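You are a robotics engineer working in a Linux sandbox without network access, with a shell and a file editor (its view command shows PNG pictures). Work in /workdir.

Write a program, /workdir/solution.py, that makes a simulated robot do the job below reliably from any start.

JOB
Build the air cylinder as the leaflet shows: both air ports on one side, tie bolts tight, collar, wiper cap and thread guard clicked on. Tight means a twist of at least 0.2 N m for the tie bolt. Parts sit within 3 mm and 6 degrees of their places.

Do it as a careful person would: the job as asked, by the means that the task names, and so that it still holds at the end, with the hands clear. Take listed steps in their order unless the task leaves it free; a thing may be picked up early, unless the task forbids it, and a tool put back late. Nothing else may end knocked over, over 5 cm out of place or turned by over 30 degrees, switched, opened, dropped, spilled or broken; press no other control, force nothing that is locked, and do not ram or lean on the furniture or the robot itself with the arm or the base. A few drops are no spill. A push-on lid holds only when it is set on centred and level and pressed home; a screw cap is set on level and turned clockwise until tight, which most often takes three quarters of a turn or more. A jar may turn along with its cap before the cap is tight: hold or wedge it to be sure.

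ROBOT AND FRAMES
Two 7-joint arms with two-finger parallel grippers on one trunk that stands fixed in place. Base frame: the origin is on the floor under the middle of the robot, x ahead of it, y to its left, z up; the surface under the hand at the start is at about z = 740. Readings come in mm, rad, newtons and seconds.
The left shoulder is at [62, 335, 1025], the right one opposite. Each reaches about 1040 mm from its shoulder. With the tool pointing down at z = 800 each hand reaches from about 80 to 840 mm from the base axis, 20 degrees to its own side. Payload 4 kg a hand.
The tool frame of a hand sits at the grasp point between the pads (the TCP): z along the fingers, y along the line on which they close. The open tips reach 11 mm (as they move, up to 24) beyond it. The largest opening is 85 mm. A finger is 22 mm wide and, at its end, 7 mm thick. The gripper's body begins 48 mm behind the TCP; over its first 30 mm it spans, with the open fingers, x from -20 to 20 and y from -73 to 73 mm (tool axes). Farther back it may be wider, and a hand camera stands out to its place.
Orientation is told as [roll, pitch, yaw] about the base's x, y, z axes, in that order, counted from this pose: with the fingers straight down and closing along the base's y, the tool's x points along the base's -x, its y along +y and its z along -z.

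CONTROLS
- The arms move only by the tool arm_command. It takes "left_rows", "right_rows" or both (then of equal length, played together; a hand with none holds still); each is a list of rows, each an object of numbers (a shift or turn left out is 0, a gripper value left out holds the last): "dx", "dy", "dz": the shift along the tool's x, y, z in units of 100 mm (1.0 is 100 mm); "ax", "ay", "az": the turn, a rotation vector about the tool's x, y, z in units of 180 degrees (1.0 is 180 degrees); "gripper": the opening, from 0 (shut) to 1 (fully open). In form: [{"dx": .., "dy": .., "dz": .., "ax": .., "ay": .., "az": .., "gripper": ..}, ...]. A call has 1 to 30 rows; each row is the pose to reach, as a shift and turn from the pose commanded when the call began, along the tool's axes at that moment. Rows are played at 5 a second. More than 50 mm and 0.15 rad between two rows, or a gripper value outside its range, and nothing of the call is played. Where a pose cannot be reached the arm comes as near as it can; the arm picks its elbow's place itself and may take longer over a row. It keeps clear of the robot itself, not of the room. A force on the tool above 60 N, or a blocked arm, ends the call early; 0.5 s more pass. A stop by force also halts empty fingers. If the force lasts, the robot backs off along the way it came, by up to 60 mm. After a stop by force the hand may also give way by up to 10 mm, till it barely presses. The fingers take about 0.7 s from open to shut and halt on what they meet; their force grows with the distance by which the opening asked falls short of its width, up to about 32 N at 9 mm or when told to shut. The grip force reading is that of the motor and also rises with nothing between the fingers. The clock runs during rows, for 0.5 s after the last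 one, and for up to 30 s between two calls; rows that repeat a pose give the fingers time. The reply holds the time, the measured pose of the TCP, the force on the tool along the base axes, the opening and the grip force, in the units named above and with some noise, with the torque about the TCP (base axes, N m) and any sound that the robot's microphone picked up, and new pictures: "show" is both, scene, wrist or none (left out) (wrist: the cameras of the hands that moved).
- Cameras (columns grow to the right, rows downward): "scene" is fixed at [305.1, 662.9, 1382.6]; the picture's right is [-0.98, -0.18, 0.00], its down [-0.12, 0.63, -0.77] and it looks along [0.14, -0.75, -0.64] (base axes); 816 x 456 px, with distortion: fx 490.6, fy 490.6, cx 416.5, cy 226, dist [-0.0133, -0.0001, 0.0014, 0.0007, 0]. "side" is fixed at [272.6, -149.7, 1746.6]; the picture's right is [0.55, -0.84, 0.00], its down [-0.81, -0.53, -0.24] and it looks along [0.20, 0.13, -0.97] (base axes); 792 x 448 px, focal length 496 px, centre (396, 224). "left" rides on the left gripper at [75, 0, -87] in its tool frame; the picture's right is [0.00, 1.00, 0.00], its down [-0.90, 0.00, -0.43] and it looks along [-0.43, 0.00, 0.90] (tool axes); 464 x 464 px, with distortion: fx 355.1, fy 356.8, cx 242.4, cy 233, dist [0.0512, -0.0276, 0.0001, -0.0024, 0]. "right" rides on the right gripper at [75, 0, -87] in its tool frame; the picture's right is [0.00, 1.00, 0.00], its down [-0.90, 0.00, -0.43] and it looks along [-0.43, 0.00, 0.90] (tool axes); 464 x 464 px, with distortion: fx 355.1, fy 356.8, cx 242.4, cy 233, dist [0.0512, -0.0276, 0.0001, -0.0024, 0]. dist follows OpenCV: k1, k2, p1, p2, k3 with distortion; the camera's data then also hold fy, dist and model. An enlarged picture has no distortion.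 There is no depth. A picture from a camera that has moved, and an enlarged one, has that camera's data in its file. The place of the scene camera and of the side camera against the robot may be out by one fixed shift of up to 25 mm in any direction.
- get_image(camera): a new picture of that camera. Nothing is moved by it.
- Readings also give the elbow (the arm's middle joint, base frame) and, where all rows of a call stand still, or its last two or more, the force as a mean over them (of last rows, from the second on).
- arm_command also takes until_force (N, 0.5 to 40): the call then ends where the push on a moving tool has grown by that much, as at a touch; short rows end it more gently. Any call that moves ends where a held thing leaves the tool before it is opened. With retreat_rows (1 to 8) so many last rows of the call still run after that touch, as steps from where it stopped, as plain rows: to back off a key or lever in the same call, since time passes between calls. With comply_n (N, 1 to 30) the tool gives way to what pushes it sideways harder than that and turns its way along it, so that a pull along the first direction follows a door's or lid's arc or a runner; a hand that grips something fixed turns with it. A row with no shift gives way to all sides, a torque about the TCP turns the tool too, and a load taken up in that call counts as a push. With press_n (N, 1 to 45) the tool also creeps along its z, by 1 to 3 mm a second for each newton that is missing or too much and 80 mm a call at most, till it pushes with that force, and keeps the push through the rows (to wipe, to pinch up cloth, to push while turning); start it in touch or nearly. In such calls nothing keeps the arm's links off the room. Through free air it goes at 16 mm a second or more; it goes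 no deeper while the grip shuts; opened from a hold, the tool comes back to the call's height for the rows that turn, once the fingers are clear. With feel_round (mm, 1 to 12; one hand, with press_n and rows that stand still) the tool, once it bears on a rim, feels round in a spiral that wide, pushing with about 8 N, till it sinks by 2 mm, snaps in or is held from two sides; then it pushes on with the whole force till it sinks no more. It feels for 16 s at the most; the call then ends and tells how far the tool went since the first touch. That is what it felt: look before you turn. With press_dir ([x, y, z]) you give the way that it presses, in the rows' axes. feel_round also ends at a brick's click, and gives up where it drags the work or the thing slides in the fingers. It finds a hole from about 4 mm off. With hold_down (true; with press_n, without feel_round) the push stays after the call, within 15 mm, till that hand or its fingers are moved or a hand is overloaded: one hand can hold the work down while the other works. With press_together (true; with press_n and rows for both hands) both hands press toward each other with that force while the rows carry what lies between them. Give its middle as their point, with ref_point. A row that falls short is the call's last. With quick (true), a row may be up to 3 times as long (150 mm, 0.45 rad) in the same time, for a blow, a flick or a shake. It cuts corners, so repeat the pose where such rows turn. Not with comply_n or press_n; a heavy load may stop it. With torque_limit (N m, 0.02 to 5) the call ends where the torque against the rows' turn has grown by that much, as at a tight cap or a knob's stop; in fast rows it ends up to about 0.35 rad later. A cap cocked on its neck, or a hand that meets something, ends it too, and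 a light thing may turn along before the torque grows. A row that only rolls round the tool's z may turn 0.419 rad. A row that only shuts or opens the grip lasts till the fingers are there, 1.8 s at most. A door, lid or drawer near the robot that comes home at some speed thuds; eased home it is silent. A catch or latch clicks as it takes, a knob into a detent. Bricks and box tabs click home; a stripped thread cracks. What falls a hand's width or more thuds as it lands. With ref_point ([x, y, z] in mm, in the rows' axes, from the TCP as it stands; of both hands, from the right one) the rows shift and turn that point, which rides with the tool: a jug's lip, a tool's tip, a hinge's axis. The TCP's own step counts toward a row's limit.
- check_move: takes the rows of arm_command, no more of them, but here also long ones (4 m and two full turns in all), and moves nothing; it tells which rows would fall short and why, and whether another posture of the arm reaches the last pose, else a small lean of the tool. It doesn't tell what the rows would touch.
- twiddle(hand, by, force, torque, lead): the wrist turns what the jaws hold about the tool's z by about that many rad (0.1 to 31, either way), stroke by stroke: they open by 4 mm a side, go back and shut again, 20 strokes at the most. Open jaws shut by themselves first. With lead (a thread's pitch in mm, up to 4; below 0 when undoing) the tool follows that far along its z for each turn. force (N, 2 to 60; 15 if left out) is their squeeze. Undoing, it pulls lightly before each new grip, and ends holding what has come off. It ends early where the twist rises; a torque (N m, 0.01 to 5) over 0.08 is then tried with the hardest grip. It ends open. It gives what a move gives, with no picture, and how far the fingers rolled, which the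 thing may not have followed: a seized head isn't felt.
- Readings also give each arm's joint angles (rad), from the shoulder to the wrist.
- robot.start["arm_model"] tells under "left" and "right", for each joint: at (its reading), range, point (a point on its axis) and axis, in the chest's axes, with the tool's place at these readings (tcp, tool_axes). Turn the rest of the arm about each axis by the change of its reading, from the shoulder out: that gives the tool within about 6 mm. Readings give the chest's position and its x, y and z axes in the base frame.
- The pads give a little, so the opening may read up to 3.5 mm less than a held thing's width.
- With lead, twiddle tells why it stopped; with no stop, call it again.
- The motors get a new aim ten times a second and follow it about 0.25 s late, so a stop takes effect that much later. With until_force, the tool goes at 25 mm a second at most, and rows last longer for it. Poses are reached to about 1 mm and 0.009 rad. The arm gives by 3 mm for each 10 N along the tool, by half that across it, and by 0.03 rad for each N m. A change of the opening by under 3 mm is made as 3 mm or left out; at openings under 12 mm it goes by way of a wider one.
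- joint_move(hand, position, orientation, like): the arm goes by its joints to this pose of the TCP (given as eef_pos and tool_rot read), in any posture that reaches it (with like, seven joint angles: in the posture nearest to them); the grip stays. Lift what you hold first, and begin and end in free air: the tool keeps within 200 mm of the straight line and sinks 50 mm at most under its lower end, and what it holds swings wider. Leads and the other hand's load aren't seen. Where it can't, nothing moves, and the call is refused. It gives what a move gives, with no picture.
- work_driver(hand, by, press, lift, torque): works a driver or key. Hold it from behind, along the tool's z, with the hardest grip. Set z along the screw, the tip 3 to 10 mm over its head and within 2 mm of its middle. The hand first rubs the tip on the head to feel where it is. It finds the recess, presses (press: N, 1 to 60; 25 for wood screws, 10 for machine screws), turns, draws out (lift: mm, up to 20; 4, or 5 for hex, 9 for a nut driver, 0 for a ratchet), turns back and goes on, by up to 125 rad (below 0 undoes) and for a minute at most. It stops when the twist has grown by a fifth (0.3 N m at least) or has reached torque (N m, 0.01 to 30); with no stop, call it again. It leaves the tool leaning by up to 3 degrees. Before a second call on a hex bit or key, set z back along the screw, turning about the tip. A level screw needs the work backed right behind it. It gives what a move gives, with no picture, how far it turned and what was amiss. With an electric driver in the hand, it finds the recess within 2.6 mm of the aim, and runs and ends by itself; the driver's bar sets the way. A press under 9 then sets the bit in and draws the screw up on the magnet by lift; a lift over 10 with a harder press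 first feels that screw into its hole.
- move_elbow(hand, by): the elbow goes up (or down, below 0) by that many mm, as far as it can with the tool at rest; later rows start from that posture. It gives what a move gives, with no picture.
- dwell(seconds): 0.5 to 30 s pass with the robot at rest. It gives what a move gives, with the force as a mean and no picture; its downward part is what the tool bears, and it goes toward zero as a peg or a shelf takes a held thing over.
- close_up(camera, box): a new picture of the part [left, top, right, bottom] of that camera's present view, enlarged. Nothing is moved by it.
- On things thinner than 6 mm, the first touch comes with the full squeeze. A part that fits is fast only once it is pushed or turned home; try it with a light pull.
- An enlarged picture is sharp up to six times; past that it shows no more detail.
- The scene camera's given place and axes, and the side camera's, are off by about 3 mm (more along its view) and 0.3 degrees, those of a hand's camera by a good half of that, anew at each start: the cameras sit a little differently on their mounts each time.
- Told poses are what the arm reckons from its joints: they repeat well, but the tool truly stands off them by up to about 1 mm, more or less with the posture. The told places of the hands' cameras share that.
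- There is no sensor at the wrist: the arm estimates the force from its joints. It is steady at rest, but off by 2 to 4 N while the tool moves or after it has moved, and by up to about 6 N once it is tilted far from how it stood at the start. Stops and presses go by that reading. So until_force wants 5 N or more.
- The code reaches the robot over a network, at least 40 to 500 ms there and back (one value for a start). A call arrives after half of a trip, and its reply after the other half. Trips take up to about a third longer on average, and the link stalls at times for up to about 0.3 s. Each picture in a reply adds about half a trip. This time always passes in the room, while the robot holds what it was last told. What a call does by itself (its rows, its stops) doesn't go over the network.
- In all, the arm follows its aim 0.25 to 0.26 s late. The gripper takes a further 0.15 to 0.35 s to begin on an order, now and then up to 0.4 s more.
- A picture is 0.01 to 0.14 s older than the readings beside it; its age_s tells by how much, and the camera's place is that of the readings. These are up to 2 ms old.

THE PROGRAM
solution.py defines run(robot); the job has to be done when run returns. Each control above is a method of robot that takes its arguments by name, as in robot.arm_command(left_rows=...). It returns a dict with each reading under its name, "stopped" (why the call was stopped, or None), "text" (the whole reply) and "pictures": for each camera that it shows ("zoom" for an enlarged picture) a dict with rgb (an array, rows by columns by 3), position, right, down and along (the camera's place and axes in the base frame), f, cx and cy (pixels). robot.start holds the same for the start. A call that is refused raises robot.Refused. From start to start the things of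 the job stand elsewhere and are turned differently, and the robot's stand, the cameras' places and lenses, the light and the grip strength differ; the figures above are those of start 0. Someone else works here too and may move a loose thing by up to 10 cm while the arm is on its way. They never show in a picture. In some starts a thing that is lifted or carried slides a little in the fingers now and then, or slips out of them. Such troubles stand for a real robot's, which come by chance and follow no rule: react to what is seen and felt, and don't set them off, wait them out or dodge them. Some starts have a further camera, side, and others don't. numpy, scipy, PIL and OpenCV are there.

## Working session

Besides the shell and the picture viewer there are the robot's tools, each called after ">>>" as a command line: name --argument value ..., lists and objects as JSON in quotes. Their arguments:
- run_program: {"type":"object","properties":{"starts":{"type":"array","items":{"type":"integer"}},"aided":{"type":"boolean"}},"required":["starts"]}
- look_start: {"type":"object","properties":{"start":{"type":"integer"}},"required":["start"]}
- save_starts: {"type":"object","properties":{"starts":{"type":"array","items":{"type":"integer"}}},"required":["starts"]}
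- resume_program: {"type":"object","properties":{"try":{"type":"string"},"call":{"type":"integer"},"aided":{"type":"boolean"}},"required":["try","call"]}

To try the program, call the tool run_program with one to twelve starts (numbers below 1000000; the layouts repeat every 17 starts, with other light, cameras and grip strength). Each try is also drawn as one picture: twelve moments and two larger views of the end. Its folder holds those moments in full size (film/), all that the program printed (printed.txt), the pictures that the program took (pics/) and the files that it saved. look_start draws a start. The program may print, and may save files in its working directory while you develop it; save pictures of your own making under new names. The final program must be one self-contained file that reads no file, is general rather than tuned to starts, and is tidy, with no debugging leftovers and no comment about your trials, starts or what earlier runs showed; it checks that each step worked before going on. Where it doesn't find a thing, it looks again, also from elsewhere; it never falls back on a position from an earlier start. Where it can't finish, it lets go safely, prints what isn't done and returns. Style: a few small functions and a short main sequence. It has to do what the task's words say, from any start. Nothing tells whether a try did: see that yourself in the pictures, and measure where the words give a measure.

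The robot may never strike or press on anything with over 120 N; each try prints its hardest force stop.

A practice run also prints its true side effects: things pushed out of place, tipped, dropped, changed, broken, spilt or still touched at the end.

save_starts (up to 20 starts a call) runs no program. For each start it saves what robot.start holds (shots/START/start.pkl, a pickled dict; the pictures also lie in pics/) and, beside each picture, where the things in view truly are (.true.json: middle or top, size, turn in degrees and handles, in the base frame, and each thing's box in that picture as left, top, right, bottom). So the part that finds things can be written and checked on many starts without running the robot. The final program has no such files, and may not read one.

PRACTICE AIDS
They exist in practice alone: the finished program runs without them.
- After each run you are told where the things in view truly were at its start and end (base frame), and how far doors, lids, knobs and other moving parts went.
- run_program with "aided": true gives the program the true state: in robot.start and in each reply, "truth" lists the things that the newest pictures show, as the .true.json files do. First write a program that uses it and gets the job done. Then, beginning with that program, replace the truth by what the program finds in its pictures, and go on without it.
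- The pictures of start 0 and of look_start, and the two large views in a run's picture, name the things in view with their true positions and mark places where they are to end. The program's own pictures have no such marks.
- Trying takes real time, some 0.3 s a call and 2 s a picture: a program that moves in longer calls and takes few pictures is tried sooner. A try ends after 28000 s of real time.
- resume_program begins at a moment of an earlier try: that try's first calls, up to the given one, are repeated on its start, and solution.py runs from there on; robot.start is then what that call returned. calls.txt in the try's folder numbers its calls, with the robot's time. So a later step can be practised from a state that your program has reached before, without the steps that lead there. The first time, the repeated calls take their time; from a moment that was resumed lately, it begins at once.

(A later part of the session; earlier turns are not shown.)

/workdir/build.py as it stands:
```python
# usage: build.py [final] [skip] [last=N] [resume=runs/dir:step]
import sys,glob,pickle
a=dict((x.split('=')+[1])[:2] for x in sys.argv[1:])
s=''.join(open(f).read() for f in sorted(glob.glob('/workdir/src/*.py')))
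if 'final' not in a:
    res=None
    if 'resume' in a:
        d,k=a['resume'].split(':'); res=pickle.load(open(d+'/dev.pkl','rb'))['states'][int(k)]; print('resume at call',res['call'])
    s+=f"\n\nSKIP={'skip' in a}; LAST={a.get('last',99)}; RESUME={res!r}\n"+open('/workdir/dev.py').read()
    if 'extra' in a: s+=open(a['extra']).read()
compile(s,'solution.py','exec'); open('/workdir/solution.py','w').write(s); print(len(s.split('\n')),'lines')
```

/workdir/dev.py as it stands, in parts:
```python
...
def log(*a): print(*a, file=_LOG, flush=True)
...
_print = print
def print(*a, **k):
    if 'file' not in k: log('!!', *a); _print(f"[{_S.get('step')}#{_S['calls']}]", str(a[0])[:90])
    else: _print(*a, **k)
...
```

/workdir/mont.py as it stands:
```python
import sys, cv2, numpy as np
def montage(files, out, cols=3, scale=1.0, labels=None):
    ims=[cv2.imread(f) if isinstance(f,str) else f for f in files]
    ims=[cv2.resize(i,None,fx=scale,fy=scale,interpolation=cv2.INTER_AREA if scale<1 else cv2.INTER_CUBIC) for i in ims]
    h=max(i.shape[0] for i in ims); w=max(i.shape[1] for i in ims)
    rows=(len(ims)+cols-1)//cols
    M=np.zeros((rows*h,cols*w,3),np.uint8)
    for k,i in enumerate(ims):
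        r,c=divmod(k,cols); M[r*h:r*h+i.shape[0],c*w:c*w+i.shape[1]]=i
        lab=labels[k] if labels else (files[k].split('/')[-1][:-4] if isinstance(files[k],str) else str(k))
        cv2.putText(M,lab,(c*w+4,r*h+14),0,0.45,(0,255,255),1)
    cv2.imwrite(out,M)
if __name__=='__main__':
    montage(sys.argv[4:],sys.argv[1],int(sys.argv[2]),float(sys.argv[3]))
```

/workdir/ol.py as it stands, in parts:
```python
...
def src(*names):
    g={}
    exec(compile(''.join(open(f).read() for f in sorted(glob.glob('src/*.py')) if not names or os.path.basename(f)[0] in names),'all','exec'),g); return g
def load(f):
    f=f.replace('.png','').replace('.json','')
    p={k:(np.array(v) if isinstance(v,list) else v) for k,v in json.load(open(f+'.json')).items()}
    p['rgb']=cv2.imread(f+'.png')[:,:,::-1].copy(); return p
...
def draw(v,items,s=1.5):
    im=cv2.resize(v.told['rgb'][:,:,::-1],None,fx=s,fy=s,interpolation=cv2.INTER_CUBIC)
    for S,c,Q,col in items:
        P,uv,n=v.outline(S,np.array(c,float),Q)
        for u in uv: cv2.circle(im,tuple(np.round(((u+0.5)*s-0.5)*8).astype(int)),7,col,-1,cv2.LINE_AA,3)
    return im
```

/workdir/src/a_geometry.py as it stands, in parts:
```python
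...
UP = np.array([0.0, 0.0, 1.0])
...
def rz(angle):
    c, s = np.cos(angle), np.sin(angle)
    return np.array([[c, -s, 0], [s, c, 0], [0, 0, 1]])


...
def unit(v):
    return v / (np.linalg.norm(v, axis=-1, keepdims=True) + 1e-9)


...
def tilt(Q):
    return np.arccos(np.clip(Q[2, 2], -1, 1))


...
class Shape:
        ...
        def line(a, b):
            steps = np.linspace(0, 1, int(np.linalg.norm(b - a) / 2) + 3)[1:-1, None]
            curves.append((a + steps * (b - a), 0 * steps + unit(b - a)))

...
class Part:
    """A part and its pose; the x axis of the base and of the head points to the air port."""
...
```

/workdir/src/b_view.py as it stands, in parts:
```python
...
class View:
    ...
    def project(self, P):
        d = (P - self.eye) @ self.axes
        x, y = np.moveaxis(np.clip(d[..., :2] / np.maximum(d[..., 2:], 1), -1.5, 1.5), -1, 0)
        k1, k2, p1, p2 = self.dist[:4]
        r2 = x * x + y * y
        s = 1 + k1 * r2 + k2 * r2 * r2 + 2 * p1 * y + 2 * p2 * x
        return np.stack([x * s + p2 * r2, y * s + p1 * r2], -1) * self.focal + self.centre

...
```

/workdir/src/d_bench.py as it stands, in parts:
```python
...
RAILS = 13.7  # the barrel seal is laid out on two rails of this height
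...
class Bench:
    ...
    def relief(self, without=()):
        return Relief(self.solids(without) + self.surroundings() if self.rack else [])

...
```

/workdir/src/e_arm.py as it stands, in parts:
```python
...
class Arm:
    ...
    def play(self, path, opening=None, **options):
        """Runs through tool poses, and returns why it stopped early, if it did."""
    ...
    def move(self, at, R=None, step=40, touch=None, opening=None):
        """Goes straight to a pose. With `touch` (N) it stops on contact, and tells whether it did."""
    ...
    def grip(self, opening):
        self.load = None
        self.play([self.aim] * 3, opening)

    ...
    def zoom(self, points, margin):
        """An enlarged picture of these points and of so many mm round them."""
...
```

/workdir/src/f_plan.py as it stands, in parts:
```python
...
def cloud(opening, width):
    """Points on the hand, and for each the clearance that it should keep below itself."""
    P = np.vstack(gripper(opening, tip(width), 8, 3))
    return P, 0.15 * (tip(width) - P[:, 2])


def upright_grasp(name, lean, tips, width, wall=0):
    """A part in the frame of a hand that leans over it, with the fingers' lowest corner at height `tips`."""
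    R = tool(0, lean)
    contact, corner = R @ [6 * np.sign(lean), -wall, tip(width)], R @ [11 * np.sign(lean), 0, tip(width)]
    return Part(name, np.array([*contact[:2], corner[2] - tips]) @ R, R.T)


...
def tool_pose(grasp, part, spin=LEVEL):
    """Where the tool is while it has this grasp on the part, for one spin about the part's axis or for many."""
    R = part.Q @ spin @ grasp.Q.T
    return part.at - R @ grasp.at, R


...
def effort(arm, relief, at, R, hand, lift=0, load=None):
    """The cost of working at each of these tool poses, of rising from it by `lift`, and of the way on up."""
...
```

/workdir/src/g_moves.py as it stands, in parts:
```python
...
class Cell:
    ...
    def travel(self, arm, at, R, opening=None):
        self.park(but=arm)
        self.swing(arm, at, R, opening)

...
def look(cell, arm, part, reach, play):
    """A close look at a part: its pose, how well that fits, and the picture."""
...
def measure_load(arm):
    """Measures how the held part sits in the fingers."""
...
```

```bash
cd /workdir && cat > t6.py <<'E'
import ol,pickle,json,cv2,numpy as np,glob
from mont import montage
g=ol.src(); ims=[]
for d in ('runs/028_start34','runs/028_start35'):
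    D=pickle.load(open(d+'/dev.pkl','rb'))
    zs=sorted(glob.glob(d+'/pics/*zoom.png'))
    st=D['states'][1]; rack=np.array(st['rack'][0]),np.array(st['rack'][1]); print(rack[0],np.degrees(g['heading'](rack[1])))
    for f in D['fits']:
        if f[1]=='barrel seal' and f[6]>0.5:
            # picture index = the k-th zoom
            calls=[l.split() for l in open(d+'/calls.txt')]
            k=sum(1 for c in calls if c[-1]=='close_up' and int(c[0])<=f[0])-1
            v=g['View'](ol.load(zs[k])); v.eye,v.axes=f[7],f[8]; print(f[0],zs[k],f[4])
            for z in (753.7,748):
                x,y=np.meshgrid(np.arange(-45,45,0.2),np.arange(45,-45,-0.2))
                uv=v.project(np.dstack([x+f[4][0],y+f[4][1],0*x+z])).astype(np.float32)
                im=cv2.remap(v.told['rgb'][:,:,::-1].copy(),uv[...,0],uv[...,1],cv2.INTER_LINEAR)
                for t in range(-40,41,10):
                    p=int((t+45)*5); cv2.line(im,(p,0),(p,450),(0,255,255),1) if t==0 else cv2.line(im,(p,215),(p,235),(0,0,255),1); cv2.line(im,(215,p),(235,p),(0,0,255),1)
                ims.append(im)
montage(ims[::2]+ims[1::2],'m1.png',3)
E
python3 t6.py
```

```text
[563. -42. 740.] 0.0
61 runs/028_start34/pics/082_zoom.png [565.51 -40.12 753.33]
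96 runs/028_start34/pics/123_zoom.png [566.16 -42.9  753.45]
[564.5 -39.  740. ] 0.0
61 runs/028_start35/pics/081_zoom.png [564.81 -40.22 753.48]
96 runs/028_start35/pics/122_zoom.png [568.32 -37.06 753.95]
```

View /workdir/m1.png

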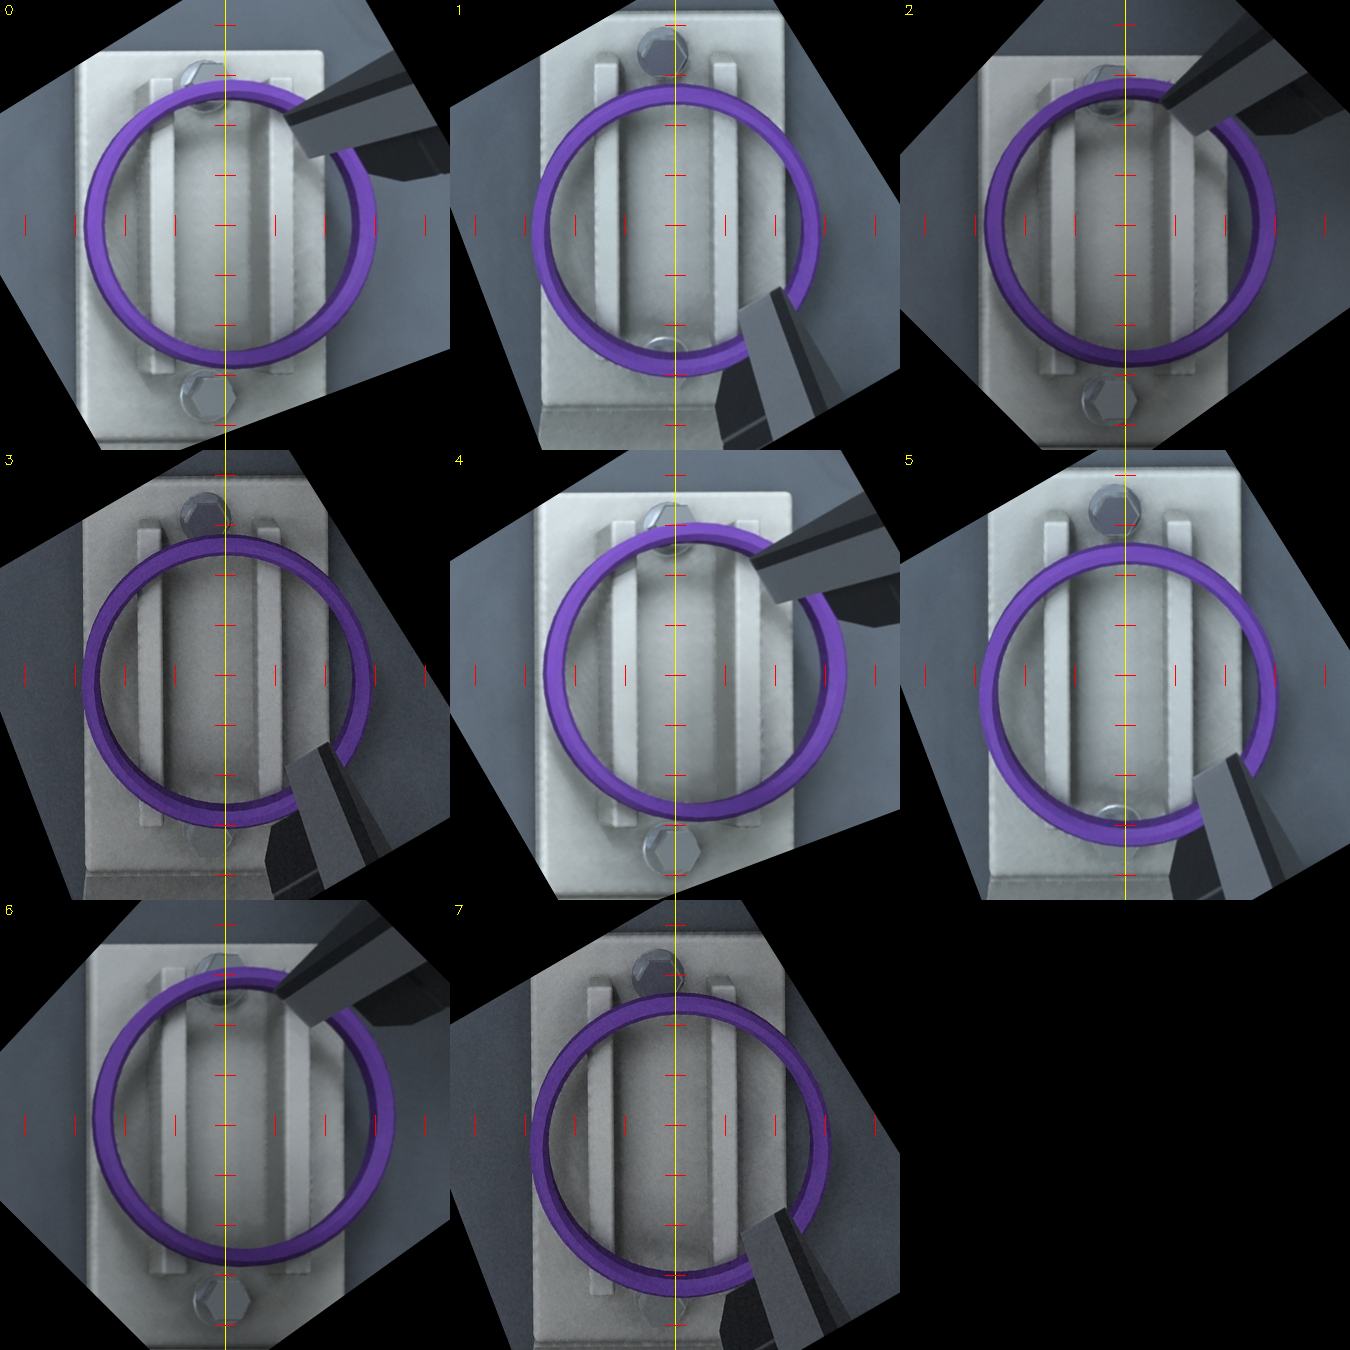

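```bash
cd /workdir && cat > x1.py <<'E'


def mount(cell, again, name, height, corner=None):
    part = [p for p in cell.bench.loose if p.name == name][0]
    home = cell.bench.rack[0] + RAILS * UP
    opts = []
    hand = cloud(24, 4)
    for arm in cell.arms:
        for a in (0, np.pi):
            for w in (26.75, -26.75):
                g = upright_grasp(name, 0, 0.5, 4, w); at, R = tool_pose(g, Part(name, part.at, rz(a + np.pi / 2)))
                opts.append((effort(arm, cell.bench.relief([part]), at[None], R[None], hand, 50)[0], arm, g, a))
    log([round(o[0], 1) for o in opts])
    _, arm, g, a = min(opts, key=lambda t: t[0]); part.Q = rz(a + np.pi / 2)
    at, R = tool_pose(g, part); out = unit((at - part.at) * [1, 1, 0]); home = part.at.copy()
    cell.travel(arm, at + 50 * UP, R, 24)
    res = []
    for deep, sq in [(3, 0), (3, 3), (3, 4.5), (2, 0), (2, 3), (2, 4.5), (1, 3), (0, 4.5), (0, 3), (0, 4.5), (0, 3)]:
        log('-- variant', deep, sq)
        seen, score, view = look(cell, arm, part, 8, (2, 2, 0.3, 0, 0, 0))
        if score < 0.3: break
        part.at = seen.at; part.at[2] = 753.7
        at, R = tool_pose(g, part)
        at = at + out * (max(0, (home - part.at) @ out + 4) if deep else 0)
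        arm.move(at + 30 * UP, R, opening=24)
        arm.move(at, step=4, touch=6)
        if deep:
            arm.grip(12); arm.move(at - deep * UP, step=1.5, touch=6)
        z = arm.at[2]
        arm.play([arm.aim] * 4, sq); w0 = arm.width
        held = at - out * 26.75; held[2] = 753.7
        arm.load = Part(name, (held - arm.at) @ arm.R, arm.R.T @ part.Q); l0 = arm.load.at
        try:
            arm.move(at + 20 * UP, step=5); arm.move(at + 120 * UP, step=40); arm.move(at + 20 * UP, step=40)
            measure_load(arm)
            res.append(f'{deep}/{sq}: z{z:.1f} w{w0}>{arm.width} d{(arm.load.at - l0).round(1)} t{np.degrees(tilt(arm.held().Q)):.0f}')
            arm.move(arm.at + (home + 4 * out - arm.held().at) * [1, 1, 0]); arm.move(arm.aim[0] * [1, 1, 0] + (at[2] - deep + 0.5) * UP, step=3, touch=6)
            part.at = arm.held().at * [1, 1, 0] + 753.7 * UP
        except Trouble as e:
            res.append(f'{deep}/{sq}: z{z:.1f} w{w0} LOST')
        arm.grip(12); arm.move(at + 50 * UP, step=8)
        log(res[-1])
    _print('\n'.join(res))
E
python3 build.py last=1 extra=x1.py
```

```text
1503 lines
```

>>> run_program --starts '[34,35,36,37]'

```text
start 34: the program ran to its end; ended at 416 s after 205 calls; force stops 0; side effects: none; picture: runs/029_start34/film.png
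truly, at the start (base frame, mm): cylinder base middle [439.0, 129.0, 762.0], turned -89.0 degrees; barrel seal middle [565.0, -40.0, 755.0], turned -90.0 degrees; bumper ring middle [342.0, 76.0, 744.0], turned -72.0 degrees; piston rod middle [309.0, -172.0, 828.0], turned -171.0 degrees; piston seal middle [372.0, -254.0, 744.0], turned -135.0 degrees; guide ring middle [477.0, -140.0, 745.0], turned -15.0 degrees; magnet ring middle [317.0, 264.0, 744.0], turned 68.0 degrees; piston seal middle [393.0, -172.0, 744.0], turned 82.0 degrees; piston disc middle [365.0, -69.0, 744.0], turned -164.0 degrees; cylinder barrel middle [508.0, 306.0, 788.0], turned 102.0 degrees; stepped seal middle [560.0, 150.0, 745.0], turned 162.0 degrees; cylinder head middle [414.0, -362.0, 759.0], turned 96.0 degrees; guide bush middle [652.0, -257.0, 753.0], turned 63.0 degrees; tie bolt middle [566.0, -111.0, 826.0], turned -90.0 degrees; tie bolt middle [566.0, -167.0, 826.0], turned -90.0 degrees; tie bolt middle [566.0, -223.0, 826.0], turned -90.0 degrees
truly, at the end (base frame, mm): cylinder base middle [439.0, 129.0, 762.0], turned -89.0 degrees; barrel seal middle [553.0, -39.0, 755.0], turned -100.0 degrees; bumper ring middle [342.0, 76.0, 744.0], turned -72.0 degrees; piston rod middle [309.0, -172.0, 828.0], turned -171.0 degrees; piston seal middle [372.0, -254.0, 744.0], turned -135.0 degrees; guide ring middle [477.0, -140.0, 745.0], turned -15.0 degrees; magnet ring middle [317.0, 264.0, 744.0], turned 68.0 degrees; piston seal middle [393.0, -172.0, 744.0], turned 82.0 degrees; piston disc middle [365.0, -69.0, 744.0], turned -164.0 degrees; cylinder barrel middle [508.0, 306.0, 788.0], turned 102.0 degrees; stepped seal middle [560.0, 150.0, 745.0], turned 162.0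 degrees; cylinder head middle [414.0, -362.0, 759.0], turned 96.0 degrees; guide bush middle [652.0, -257.0, 753.0], turned 63.0 degrees; tie bolt middle [566.0, -111.0, 826.0], turned -90.0 degrees; tie bolt middle [566.0, -167.0, 826.0], turned -90.0 degrees; tie bolt middle [566.0, -223.0, 826.0], turned -90.0 degrees
3/0: z775.7 w0.0 LOST
3/3: z776.1 w5.7>5.7 d[-0.8 -1.1  0.7] t0
3/4.5: z776.2 w5.7 LOST
2/0: z776.8 w5.7>5.7 d[-0.5 -1.5  0.2] t1
2/3: z777.0 w5.7>5.7 d[-0.8 -0.9 -0.2] t1
2/4.5: z776.4 w5.7>5.7 d[-0.4 -1.5  0.2] t0
1/3: z778.3 w5.2>5.2 d[-0.4 -1.3 -1.2] t2
0/4.5: z778.9 w3.9>3.9 d[ 4.4 -4.5 -1.1] t4
0/3: z779.1 w2.1>2.1 d[ 1.7 -3.3  3.3] t5
0/4.5: z778.8 w3.9>3.9 d[ 4.2 -4.8 -1.7] t4
0/3: z779.0 w3.9>3.6 d[ 5.9 -3.8 -3.9] t3
[2#202] Not done: mount the bumper ring; mount the piston rod; mount the piston seal; mount the gu
t 416.0 real 229 calls 205

start 35: the program ran to its end; ended at 395 s after 187 calls; force stops 0; side effects: none; picture: runs/029_start35/film.png
truly, at the start (base frame, mm): cylinder base middle [443.0, 56.0, 762.0], turned -93.0 degrees; barrel seal middle [565.0, -40.0, 755.0], turned -90.0 degrees; bumper ring middle [445.0, 288.0, 744.0], turned -57.0 degrees; piston rod middle [734.0, -277.0, 828.0], turned 149.0 degrees; piston seal middle [304.0, -208.0, 744.0], turned -150.0 degrees; guide ring middle [454.0, -122.0, 745.0], turned -133.0 degrees; magnet ring middle [427.0, 171.0, 744.0], turned 165.0 degrees; piston seal middle [316.0, -46.0, 744.0], turned 158.0 degrees; piston disc middle [347.0, 59.0, 744.0], turned -172.0 degrees; cylinder barrel middle [588.0, 57.0, 788.0], turned -100.0 degrees; stepped seal middle [585.0, 157.0, 745.0], turned -107.0 degrees; cylinder head middle [421.0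, -221.0, 759.0], turned -81.0 degrees; guide bush middle [489.0, -336.0, 753.0], turned -67.0 degrees; tie bolt middle [566.0, -111.0, 826.0], turned -90.0 degrees; tie bolt middle [566.0, -167.0, 826.0], turned -90.0 degrees; tie bolt middle [566.0, -223.0, 826.0], turned -90.0 degrees
truly, at the end (base frame, mm): cylinder base middle [443.0, 56.0, 762.0], turned -93.0 degrees; barrel seal middle [495.0, 25.0, 762.0], turned 124.0 degrees; bumper ring middle [445.0, 288.0, 744.0], turned -57.0 degrees; piston rod middle [734.0, -277.0, 828.0], turned 149.0 degrees; piston seal middle [304.0, -208.0, 744.0], turned -150.0 degrees; guide ring middle [454.0, -122.0, 745.0], turned -133.0 degrees; magnet ring middle [427.0, 171.0, 744.0], turned 165.0 degrees; piston seal middle [316.0, -46.0, 744.0], turned 158.0 degrees; piston disc middle [347.0, 59.0, 744.0], turned -172.0 degrees; cylinder barrel middle [588.0, 57.0, 788.0], turned -100.0 degrees; stepped seal middle [585.0, 157.0, 745.0], turned -107.0 degrees; cylinder head middle [421.0, -221.0, 759.0], turned -81.0 degrees; guide bush middle [489.0, -336.0, 753.0], turned -67.0 degrees; tie bolt middle [566.0, -111.0, 826.0], turned -90.0 degrees; tie bolt middle [566.0, -167.0, 826.0], turned -90.0 degrees; tie bolt middle [566.0, -223.0, 826.0], turned -90.0 degrees
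3/0: z776.2 w5.6>5.6 d[-0.8  1.   1.9] t5
3/3: z775.6 w5.2>5.2 d[-0.9  1.1 -0.6] t1
3/4.5: z776.1 w5.6>5.6 d[ 0.8  2.4 -4.2] t2
2/0: z776.9 w5.6>5.6 d[-0.6  1.8 -0.7] t2
2/3: z776.8 w5.6>5.6 d[-0.5  1.  -0.3] t4
2/4.5: z776.6 w5.2>5.2 d[-0.5  0.9 -0.3] t1
1/3: z778.0 w5.2>5.2 d[-0.5  1.1 -0.8] t1
0/4.5: z779.1 w5.2>5.2 d[ 1.3  2.2 -4.2] t0
0/3: z778.8 w5.6 LOST
[2#184] Not done: mount the bumper ring; mount the piston rod; mount the piston seal; mount the gu
t 395.0 real 225 calls 187

start 36: the program ran to its end; ended at 398 s after 211 calls; force stops 0; side effects: none; picture: runs/029_start36/film.png
truly, at the start (base frame, mm): cylinder base middle [531.0, 83.0, 762.0], turned -109.0 degrees; barrel seal middle [665.0, -40.0, 755.0], turned -90.0 degrees; bumper ring middle [424.0, 78.0, 744.0], turned -5.0 degrees; piston rod middle [862.0, -194.0, 828.0], turned -151.0 degrees; piston seal middle [414.0, 154.0, 744.0], turned 84.0 degrees; guide ring middle [428.0, -404.0, 745.0], turned -128.0 degrees; magnet ring middle [645.0, 109.0, 744.0], turned 115.0 degrees; piston seal middle [507.0, -51.0, 744.0], turned -41.0 degrees; piston disc middle [500.0, -147.0, 744.0], turned -54.0 degrees; cylinder barrel middle [631.0, 280.0, 788.0], turned 140.0 degrees; stepped seal middle [459.0, 284.0, 745.0], turned -76.0 degrees; cylinder head middle [509.0, -296.0, 759.0], turned -4.0 degrees; guide bush middle [726.0, -103.0, 753.0], turned 1.0 degrees; tie bolt middle [666.0, -111.0, 826.0], turned -90.0 degrees; tie bolt middle [666.0, -167.0, 826.0], turned -90.0 degrees; tie bolt middle [666.0, -223.0, 826.0], turned -90.0 degrees
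truly, at the end (base frame, mm): cylinder base middle [531.0, 83.0, 762.0], turned -109.0 degrees; barrel seal middle [656.0, -39.0, 755.0], turned -104.0 degrees; bumper ring middle [424.0, 78.0, 744.0], turned -5.0 degrees; piston rod middle [862.0, -194.0, 828.0], turned -151.0 degrees; piston seal middle [414.0, 154.0, 744.0], turned 84.0 degrees; guide ring middle [428.0, -404.0, 745.0], turned -128.0 degrees; magnet ring middle [645.0, 109.0, 744.0], turned 115.0 degrees; piston seal middle [507.0, -51.0, 744.0], turned -41.0 degrees; piston disc middle [500.0, -147.0, 744.0], turned -54.0 degrees; cylinder barrel middle [631.0, 280.0, 788.0], turned 140.0 degrees; stepped seal middle [459.0, 284.0, 745.0], turned -76.0 degrees; cylinder head middle [509.0, -296.0, 759.0], turned -4.0 degrees; guide bush middle [726.0, -103.0, 753.0], turned 1.0 degrees; tie bolt middle [666.0, -111.0, 826.0], turned -90.0 degrees; tie bolt middle [666.0, -167.0, 826.0], turned -90.0 degrees; tie bolt middle [666.0, -223.0, 826.0], turned -90.0 degrees
3/0: z776.2 w5.5>5.5 d[-1.  -1.   3.2] t5
3/3: z775.8 w5.5>5.5 d[-0.5 -0.9  0.5] t0
3/4.5: z775.9 w5.5>5.5 d[-0.6 -0.7  0.3] t2
2/0: z776.7 w5.5>5.5 d[-1.4 -0.2  0.3] t1
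2/3: z776.8 w5.5>5.5 d[-1.6 -1.   1.7] t4
2/4.5: z776.6 w5.5>5.5 d[-0.8 -1.   0.4] t1
1/3: z777.8 w5.2>5.2 d[-0.2 -0.9  0. ] t2
0/4.5: z778.7 w4.0>4.0 d[ 2.6 -4.2  0.7] t7
0/3: z778.7 w3.6>4.0 d[ 2.1 -4.2  2.7] t3
0/4.5: z778.9 w4.0>4.0 d[ 1.9 -4.1  3. ] t2
0/3: z778.9 w3.6>3.6 d[ 3.  -4.2  0.4] t2
[2#208] Not done: mount the bumper ring; mount the piston rod; mount the piston seal; mount the gu
t 398.3 real 227 calls 211

start 37: the program ran to its end; ended at 415 s after 211 calls; force stops 0; side effects: none; picture: runs/029_start37/film.png
truly, at the start (base frame, mm): cylinder base middle [509.0, 16.0, 762.0], turned -95.0 degrees; barrel seal middle [665.0, -140.0, 755.0], turned -90.0 degrees; bumper ring middle [592.0, 229.0, 744.0], turned 113.0 degrees; piston rod middle [497.0, -223.0, 828.0], turned -165.0 degrees; piston seal middle [465.0, -128.0, 744.0], turned -31.0 degrees; guide ring middle [515.0, -511.0, 745.0], turned -19.0 degrees; magnet ring middle [478.0, 186.0, 744.0], turned -40.0 degrees; piston seal middle [451.0, -416.0, 744.0], turned 68.0 degrees; piston disc middle [715.0, -45.0, 744.0], turned 91.0 degrees; cylinder barrel middle [403.0, 89.0, 788.0], turned 1.0 degrees; stepped seal middle [621.0, 69.0, 745.0], turned -179.0 degrees; cylinder head middle [801.0, -452.0, 759.0], turned -57.0 degrees; guide bush middle [604.0, -171.0, 753.0], turned -90.0 degrees; tie bolt middle [666.0, -211.0, 826.0], turned -90.0 degrees; tie bolt middle [666.0, -267.0, 826.0], turned -90.0 degrees; tie bolt middle [666.0, -323.0, 826.0], turned -90.0 degrees
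truly, at the end (base frame, mm): cylinder base middle [509.0, 16.0, 762.0], turned -95.0 degrees; barrel seal middle [662.0, -137.0, 755.0], turned -78.0 degrees; bumper ring middle [592.0, 229.0, 744.0], turned 113.0 degrees; piston rod middle [497.0, -223.0, 828.0], turned -165.0 degrees; piston seal middle [465.0, -128.0, 744.0], turned -31.0 degrees; guide ring middle [515.0, -511.0, 745.0], turned -19.0 degrees; magnet ring middle [478.0, 186.0, 744.0], turned -40.0 degrees; piston seal middle [451.0, -416.0, 744.0], turned 68.0 degrees; piston disc middle [715.0, -45.0, 744.0], turned 91.0 degrees; cylinder barrel middle [403.0, 89.0, 788.0], turned 1.0 degrees; stepped seal middle [621.0, 69.0, 745.0], turned -179.0 degrees; cylinder head middle [801.0, -452.0, 759.0], turned -57.0 degrees; guide bush middle [604.0, -171.0, 753.0], turned -90.0 degrees; tie bolt middle [666.0, -211.0, 826.0], turned -90.0 degrees; tie bolt middle [666.0, -267.0, 826.0], turned -90.0 degrees; tie bolt middle [666.0, -323.0, 826.0], turned -90.0 degrees
3/0: z775.8 w5.1>5.1 d[ 0.8  0.  -0.3] t1
3/3: z776.5 w5.1>5.1 d[ 0.7  0.1 -0.5] t1
3/4.5: z776.3 w5.7>5.7 d[ 1.2 -0.3 -0.5] t1
2/0: z776.6 w5.7>5.7 d[ 0.6 -0.1 -0.1] t1
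2/3: z776.9 w5.1>5.1 d[ 1.6 -0.4 -0.3] t1
2/4.5: z776.7 w5.7>5.7 d[ 0.4 -0.6 -0.1] t1
1/3: z778.0 w5.1>5.1 d[ 0.9 -0.8 -0.3] t1
0/4.5: z780.1 w5.7>5.7 d[-0.1 -1.1  1.3] t4
0/3: z779.8 w5.1>5.1 d[ 1.  -1.  -0.7] t4
0/4.5: z780.0 w5.1>5.1 d[ 0.1 -0.7 -0.2] t1
0/3: z779.9 w5.7>5.7 d[ 0.1 -1.7  1.6] t3
[2#208] Not done: mount the bumper ring; mount the piston rod; mount the piston seal; mount the gu
t 414.6 real 234 calls 211
```

```bash
cd /workdir && cat > sf.py <<'E'
# show fits: sf.py runs/dir [from] [to] [name]
import sys,ol,pickle,cv2,numpy as np,glob
from mont import montage
g=ol.src()
def fits(d,lo=0,hi=1e9,name=''):
    D=pickle.load(open(d+'/dev.pkl','rb')); zs=sorted(glob.glob(d+'/pics/*zoom.png'),key=lambda f:int(f.split('/')[-1].split('_')[0]))
    calls=[int(l.split()[0].strip('#')) for l in open(d+'/log.txt') if l.split()[1:2]==['close_up']]
    zs=zs[len(zs)-len(calls):]
    for f in D['fits']:
        if lo<=f[0]<=hi and name in f[1] and f[0] in calls:
            v=g['View'](ol.load(zs[calls.index(f[0])])); v.eye,v.axes,v.grey=f[7:10]; v.hidden=np.unpackbits(f[10])[:v.hidden.size].reshape(v.hidden.shape).copy()
            yield f,v
if __name__=='__main__':
    ims,labs=[],[]
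    for spec in sys.argv[1:]:
        a=spec.split(':'); d=glob.glob('runs/'+a[0].replace('_','_*')+'*')[0]
        for f,v in fits(d,int(a[1]) if a[1:] else 0,int(a[2]) if a[2:] else int(a[1]) if a[1:] else 1e9,a[3] if a[3:] else ''):
            im=ol.draw(v,[(g['SHAPES'][f[1]],f[4],f[5],(0,255,0))],1.0)
            cs=cv2.findContours(v.hidden,cv2.RETR_EXTERNAL,cv2.CHAIN_APPROX_SIMPLE)[0]; cv2.drawContours(im,cs,-1,(0,0,255),1)
            ims.append(im); labs.append(f'{a[0]} #{f[0]} {f[1]} {f[6]:.2f}')
    n=len(ims); montage(ims,'m1.png',min(n,3 if n<=9 else 4),1.0 if n<=9 else 0.8,labs); print(n)
E
grep -n "variant 3 0" -A22 runs/029_start34/log.txt | cut -c1-200|head -14;  grep -n "variant 3 4.5" -A16 runs/029_start34/log.txt | cut -c1-200; grep -n "variant 0 3" -A16 runs/029_start35/log.txt | cut -c1-200; grep -B1 "<< load" runs/029_start35/log.txt | grep fit | cut -c1-150; grep -A1 ">> measure_load" runs/029_start3[456]/log.txt | grep close_up | awk '{printf "%s%s ",substr($1,15,2),$2}'
```

```text
80:-- variant 3 0
81-  #63 close_up right
82-    fit barrel seal [564.33 -40.42 753.37] moved [ 0.66 -2.19 -0.33] rot [  0.   0. -90.] score 0.63 col 0.34 vis 0.90
83-  #64 arm_c r t183.4 n2  p[532.6, -40.5, 808.9] F[0.5, 0.4, -0.3] w23.9
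84-  #65 arm_c r t185.9 n9 until_force=6 p[533.1, -40.1, 778.9] F[1.5, 0.1, -1.6] w23.9
85-  #66 arm_c r t187.7 n3  p[533.2, -40.1, 779.1] F[1.6, 0.1, -1.6] w12.0
86-  #67 arm_c r t189.2 n4 until_force=6 p[533.0, -40.2, 775.7] F[0.9, -0.4, 0.1] w12.0
87-  #68 arm_c r t191.2 n4  p[533.1, -40.1, 775.9] F[1.0, -0.3, 0.0] w0.0
88-  #69 arm_c r t193.1 n6  p[533.1, -40.1, 799.0] F[0.5, 0.1, -1.7] w0.0
89-  #70 arm_c r t195.0 n3  p[533.0, -40.1, 798.8] F[0.5, 0.2, -1.8] w12.0
90-  #71 arm_c r t196.8 n5  p[532.9, -40.6, 829.3] F[-1.1, -0.7, -1.8] w12.0
91-3/0: z775.7 w0.0 LOST
92--- variant 3 3
93-  #72 close_up right
112:-- variant 3 4.5
113-  #86 close_up right
114-    fit barrel seal [559.73 -38.01 753.23] moved [-0.03  0.33 -0.47] rot [  0.   0. -90.] score 0.63 col 0.35 vis 0.93
115-  #87 arm_c r t221.4 n2  p[532.9, -38.1, 809.1] F[1.6, 0.8, 0.2] w23.9
116-  #88 arm_c r t223.9 n9 until_force=6 p[533.1, -37.8, 779.1] F[-0.2, -0.3, 0.9] w23.9
117-  #89 arm_c r t225.6 n3  p[533.0, -37.7, 779.1] F[-0.2, -0.1, 0.9] w12.0
118-  #90 arm_c r t227.2 n4 until_force=6 p[533.2, -37.8, 776.2] F[0.2, -1.0, 0.6] w12.0
119-  #91 arm_c r t229.1 n4  p[533.2, -37.8, 776.4] F[0.1, -0.9, 0.9] w5.7
120-  #92 arm_c r t231.1 n6  p[533.0, -37.9, 799.4] F[-1.7, -0.7, -3.3] w3.9 STOP stopped in row 6 (right hand): the held thing left the tool; the comma
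121-  #93 arm_c r t232.2 n2  p[532.9, -37.9, 799.2] F[-1.7, -0.6, -3.2] w3.9
122-  #94 arm_c r t233.8 n4  p[532.8, -37.9, 899.8] F[0.0, -0.9, -1.3] w3.9
123-  #95 arm_c r t235.3 n4  p[533.3, -38.0, 799.1] F[0.5, 0.5, 0.5] w3.9
124->> measure_load 
125-  #96 close_up right
126-    fit barrel seal [554.45 -31.27 780.9 ] moved [-5.36  6.9   4.45] rot [ -0.9  -0.1 -90.2] score 0.05 col 0.14 vis 0.54
127-  #97 arm_c r t237.5 n3  p[532.7, -38.3, 799.0] F[0.7, 1.3, 0.9] w12.0
128-  #98 arm_c r t239.3 n5  p[532.7, -38.3, 829.3] F[1.1, -0.3, -2.2] w12.0
238:-- variant 0 3
239-  #173 close_up right
240-    fit barrel seal [565.54 -40.43 753.61] moved [-1.06 -1.16 -0.09] rot [  0.  -0. -90.] score 0.62 col 0.52 vis 0.90
241-  #174 arm_c r t372.2 n2  p[592.3, -40.5, 808.9] F[0.1, 1.3, -0.8] w24.1
242-  #175 arm_c r t374.8 n9 until_force=6 p[592.3, -40.5, 778.8] F[-0.1, 0.1, -0.1] w24.1
243-  #176 arm_c r t376.7 n4  p[592.3, -40.4, 779.1] F[-0.1, 0.2, 0.0] w5.6
244-  #177 arm_c r t378.7 n6  p[592.1, -40.9, 799.0] F[-1.0, 1.4, -2.9] w5.6
245-  #178 arm_c r t380.1 n4  p[592.0, -40.6, 898.7] F[-0.2, 0.9, -1.4] w2.0 STOP stopped in row 4 (right hand): the held thing left the tool; the comma
246-  #179 arm_c r t381.2 n2  p[592.1, -40.5, 898.8] F[-0.1, 0.6, -1.1] w2.0
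247-  #180 arm_c r t382.8 n4  p[591.9, -40.5, 799.2] F[-0.5, 0.1, -0.9] w2.0
248->> measure_load 
249-  #181 close_up right
250-    fit barrel seal [560.83 -38.48 773.15] moved [-4.31  2.05 -0.65] rot [ -0.1  -0.1 -90.1] score -0.03 col 0.08 vis 0.56
251-  #182 arm_c r t385.0 n3  p[591.9, -40.4, 799.6] F[-0.5, 0.0, -0.9] w12.0
252-  #183 arm_c r t386.7 n5  p[592.1, -40.4, 829.2] F[-0.1, 0.4, -1.4] w12.0
253-0/3: z778.8 w5.6 LOST
254--- variant 0 4.5
    fit barrel seal [567.91 -38.64 774.1 ] moved [ 1.05 -0.83 -1.9 ] rot [  4.6   2.4 -90.1] score 0.45 col 0.35 vis 0.62
    fit barrel seal [567.78 -39.97 777.21] moved [ 1.12 -0.88  0.56] rot [  0.2   1.  -90.1] score 0.55 col 0.43 vis 0.59
    fit barrel seal [568.69 -38.9  780.4 ] moved [2.43 0.83 4.2 ] rot [  0.3   1.8 -90. ] score 0.51 col 0.38 vis 0.59
    fit barrel seal [568.14 -41.75 776.55] moved [ 1.78 -0.62  0.65] rot [  0.1   2.4 -90.1] score 0.56 col 0.39 vis 0.61
    fit barrel seal [567.75 -40.22 775.43] moved [ 1.04 -0.51  0.28] rot [  2.8   2.2 -90.1] score 0.51 col 0.34 vis 0.60
    fit barrel seal [567.6  -39.25 776.38] moved [ 0.89 -0.52  0.33] rot [  0.1   0.8 -90. ] score 0.58 col 0.46 vis 0.60
    fit barrel seal [567.9  -39.33 775.19] moved [ 1.08 -0.54  0.84] rot [  0.1   0.6 -90. ] score 0.55 col 0.39 vis 0.60
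    fit barrel seal [569.19 -38.37 777.36] moved [2.22 1.28 4.16] rot [ -0.2  -0.1 -89.9] score 0.52 col 0.48 vis 0.59
34#81 34#96 34#108 34#122 34#136 34#150 34#162 34#174 34#186 34#198 35#72 35#86 35#100 35#114 35#128 35#142 35#156 35#168 35#181 36#72 36#86 36#100 36#114 36#128 36#142 36#156 36#168 36#180 36#192 36#204 
```

```bash
cd /workdir && python3 sf.py 029_34:63 029_34:72 029_34:96 029_34:162 029_35:72 029_35:86 029_35:100 029_35:168 029_36:72
```

```text
9
```

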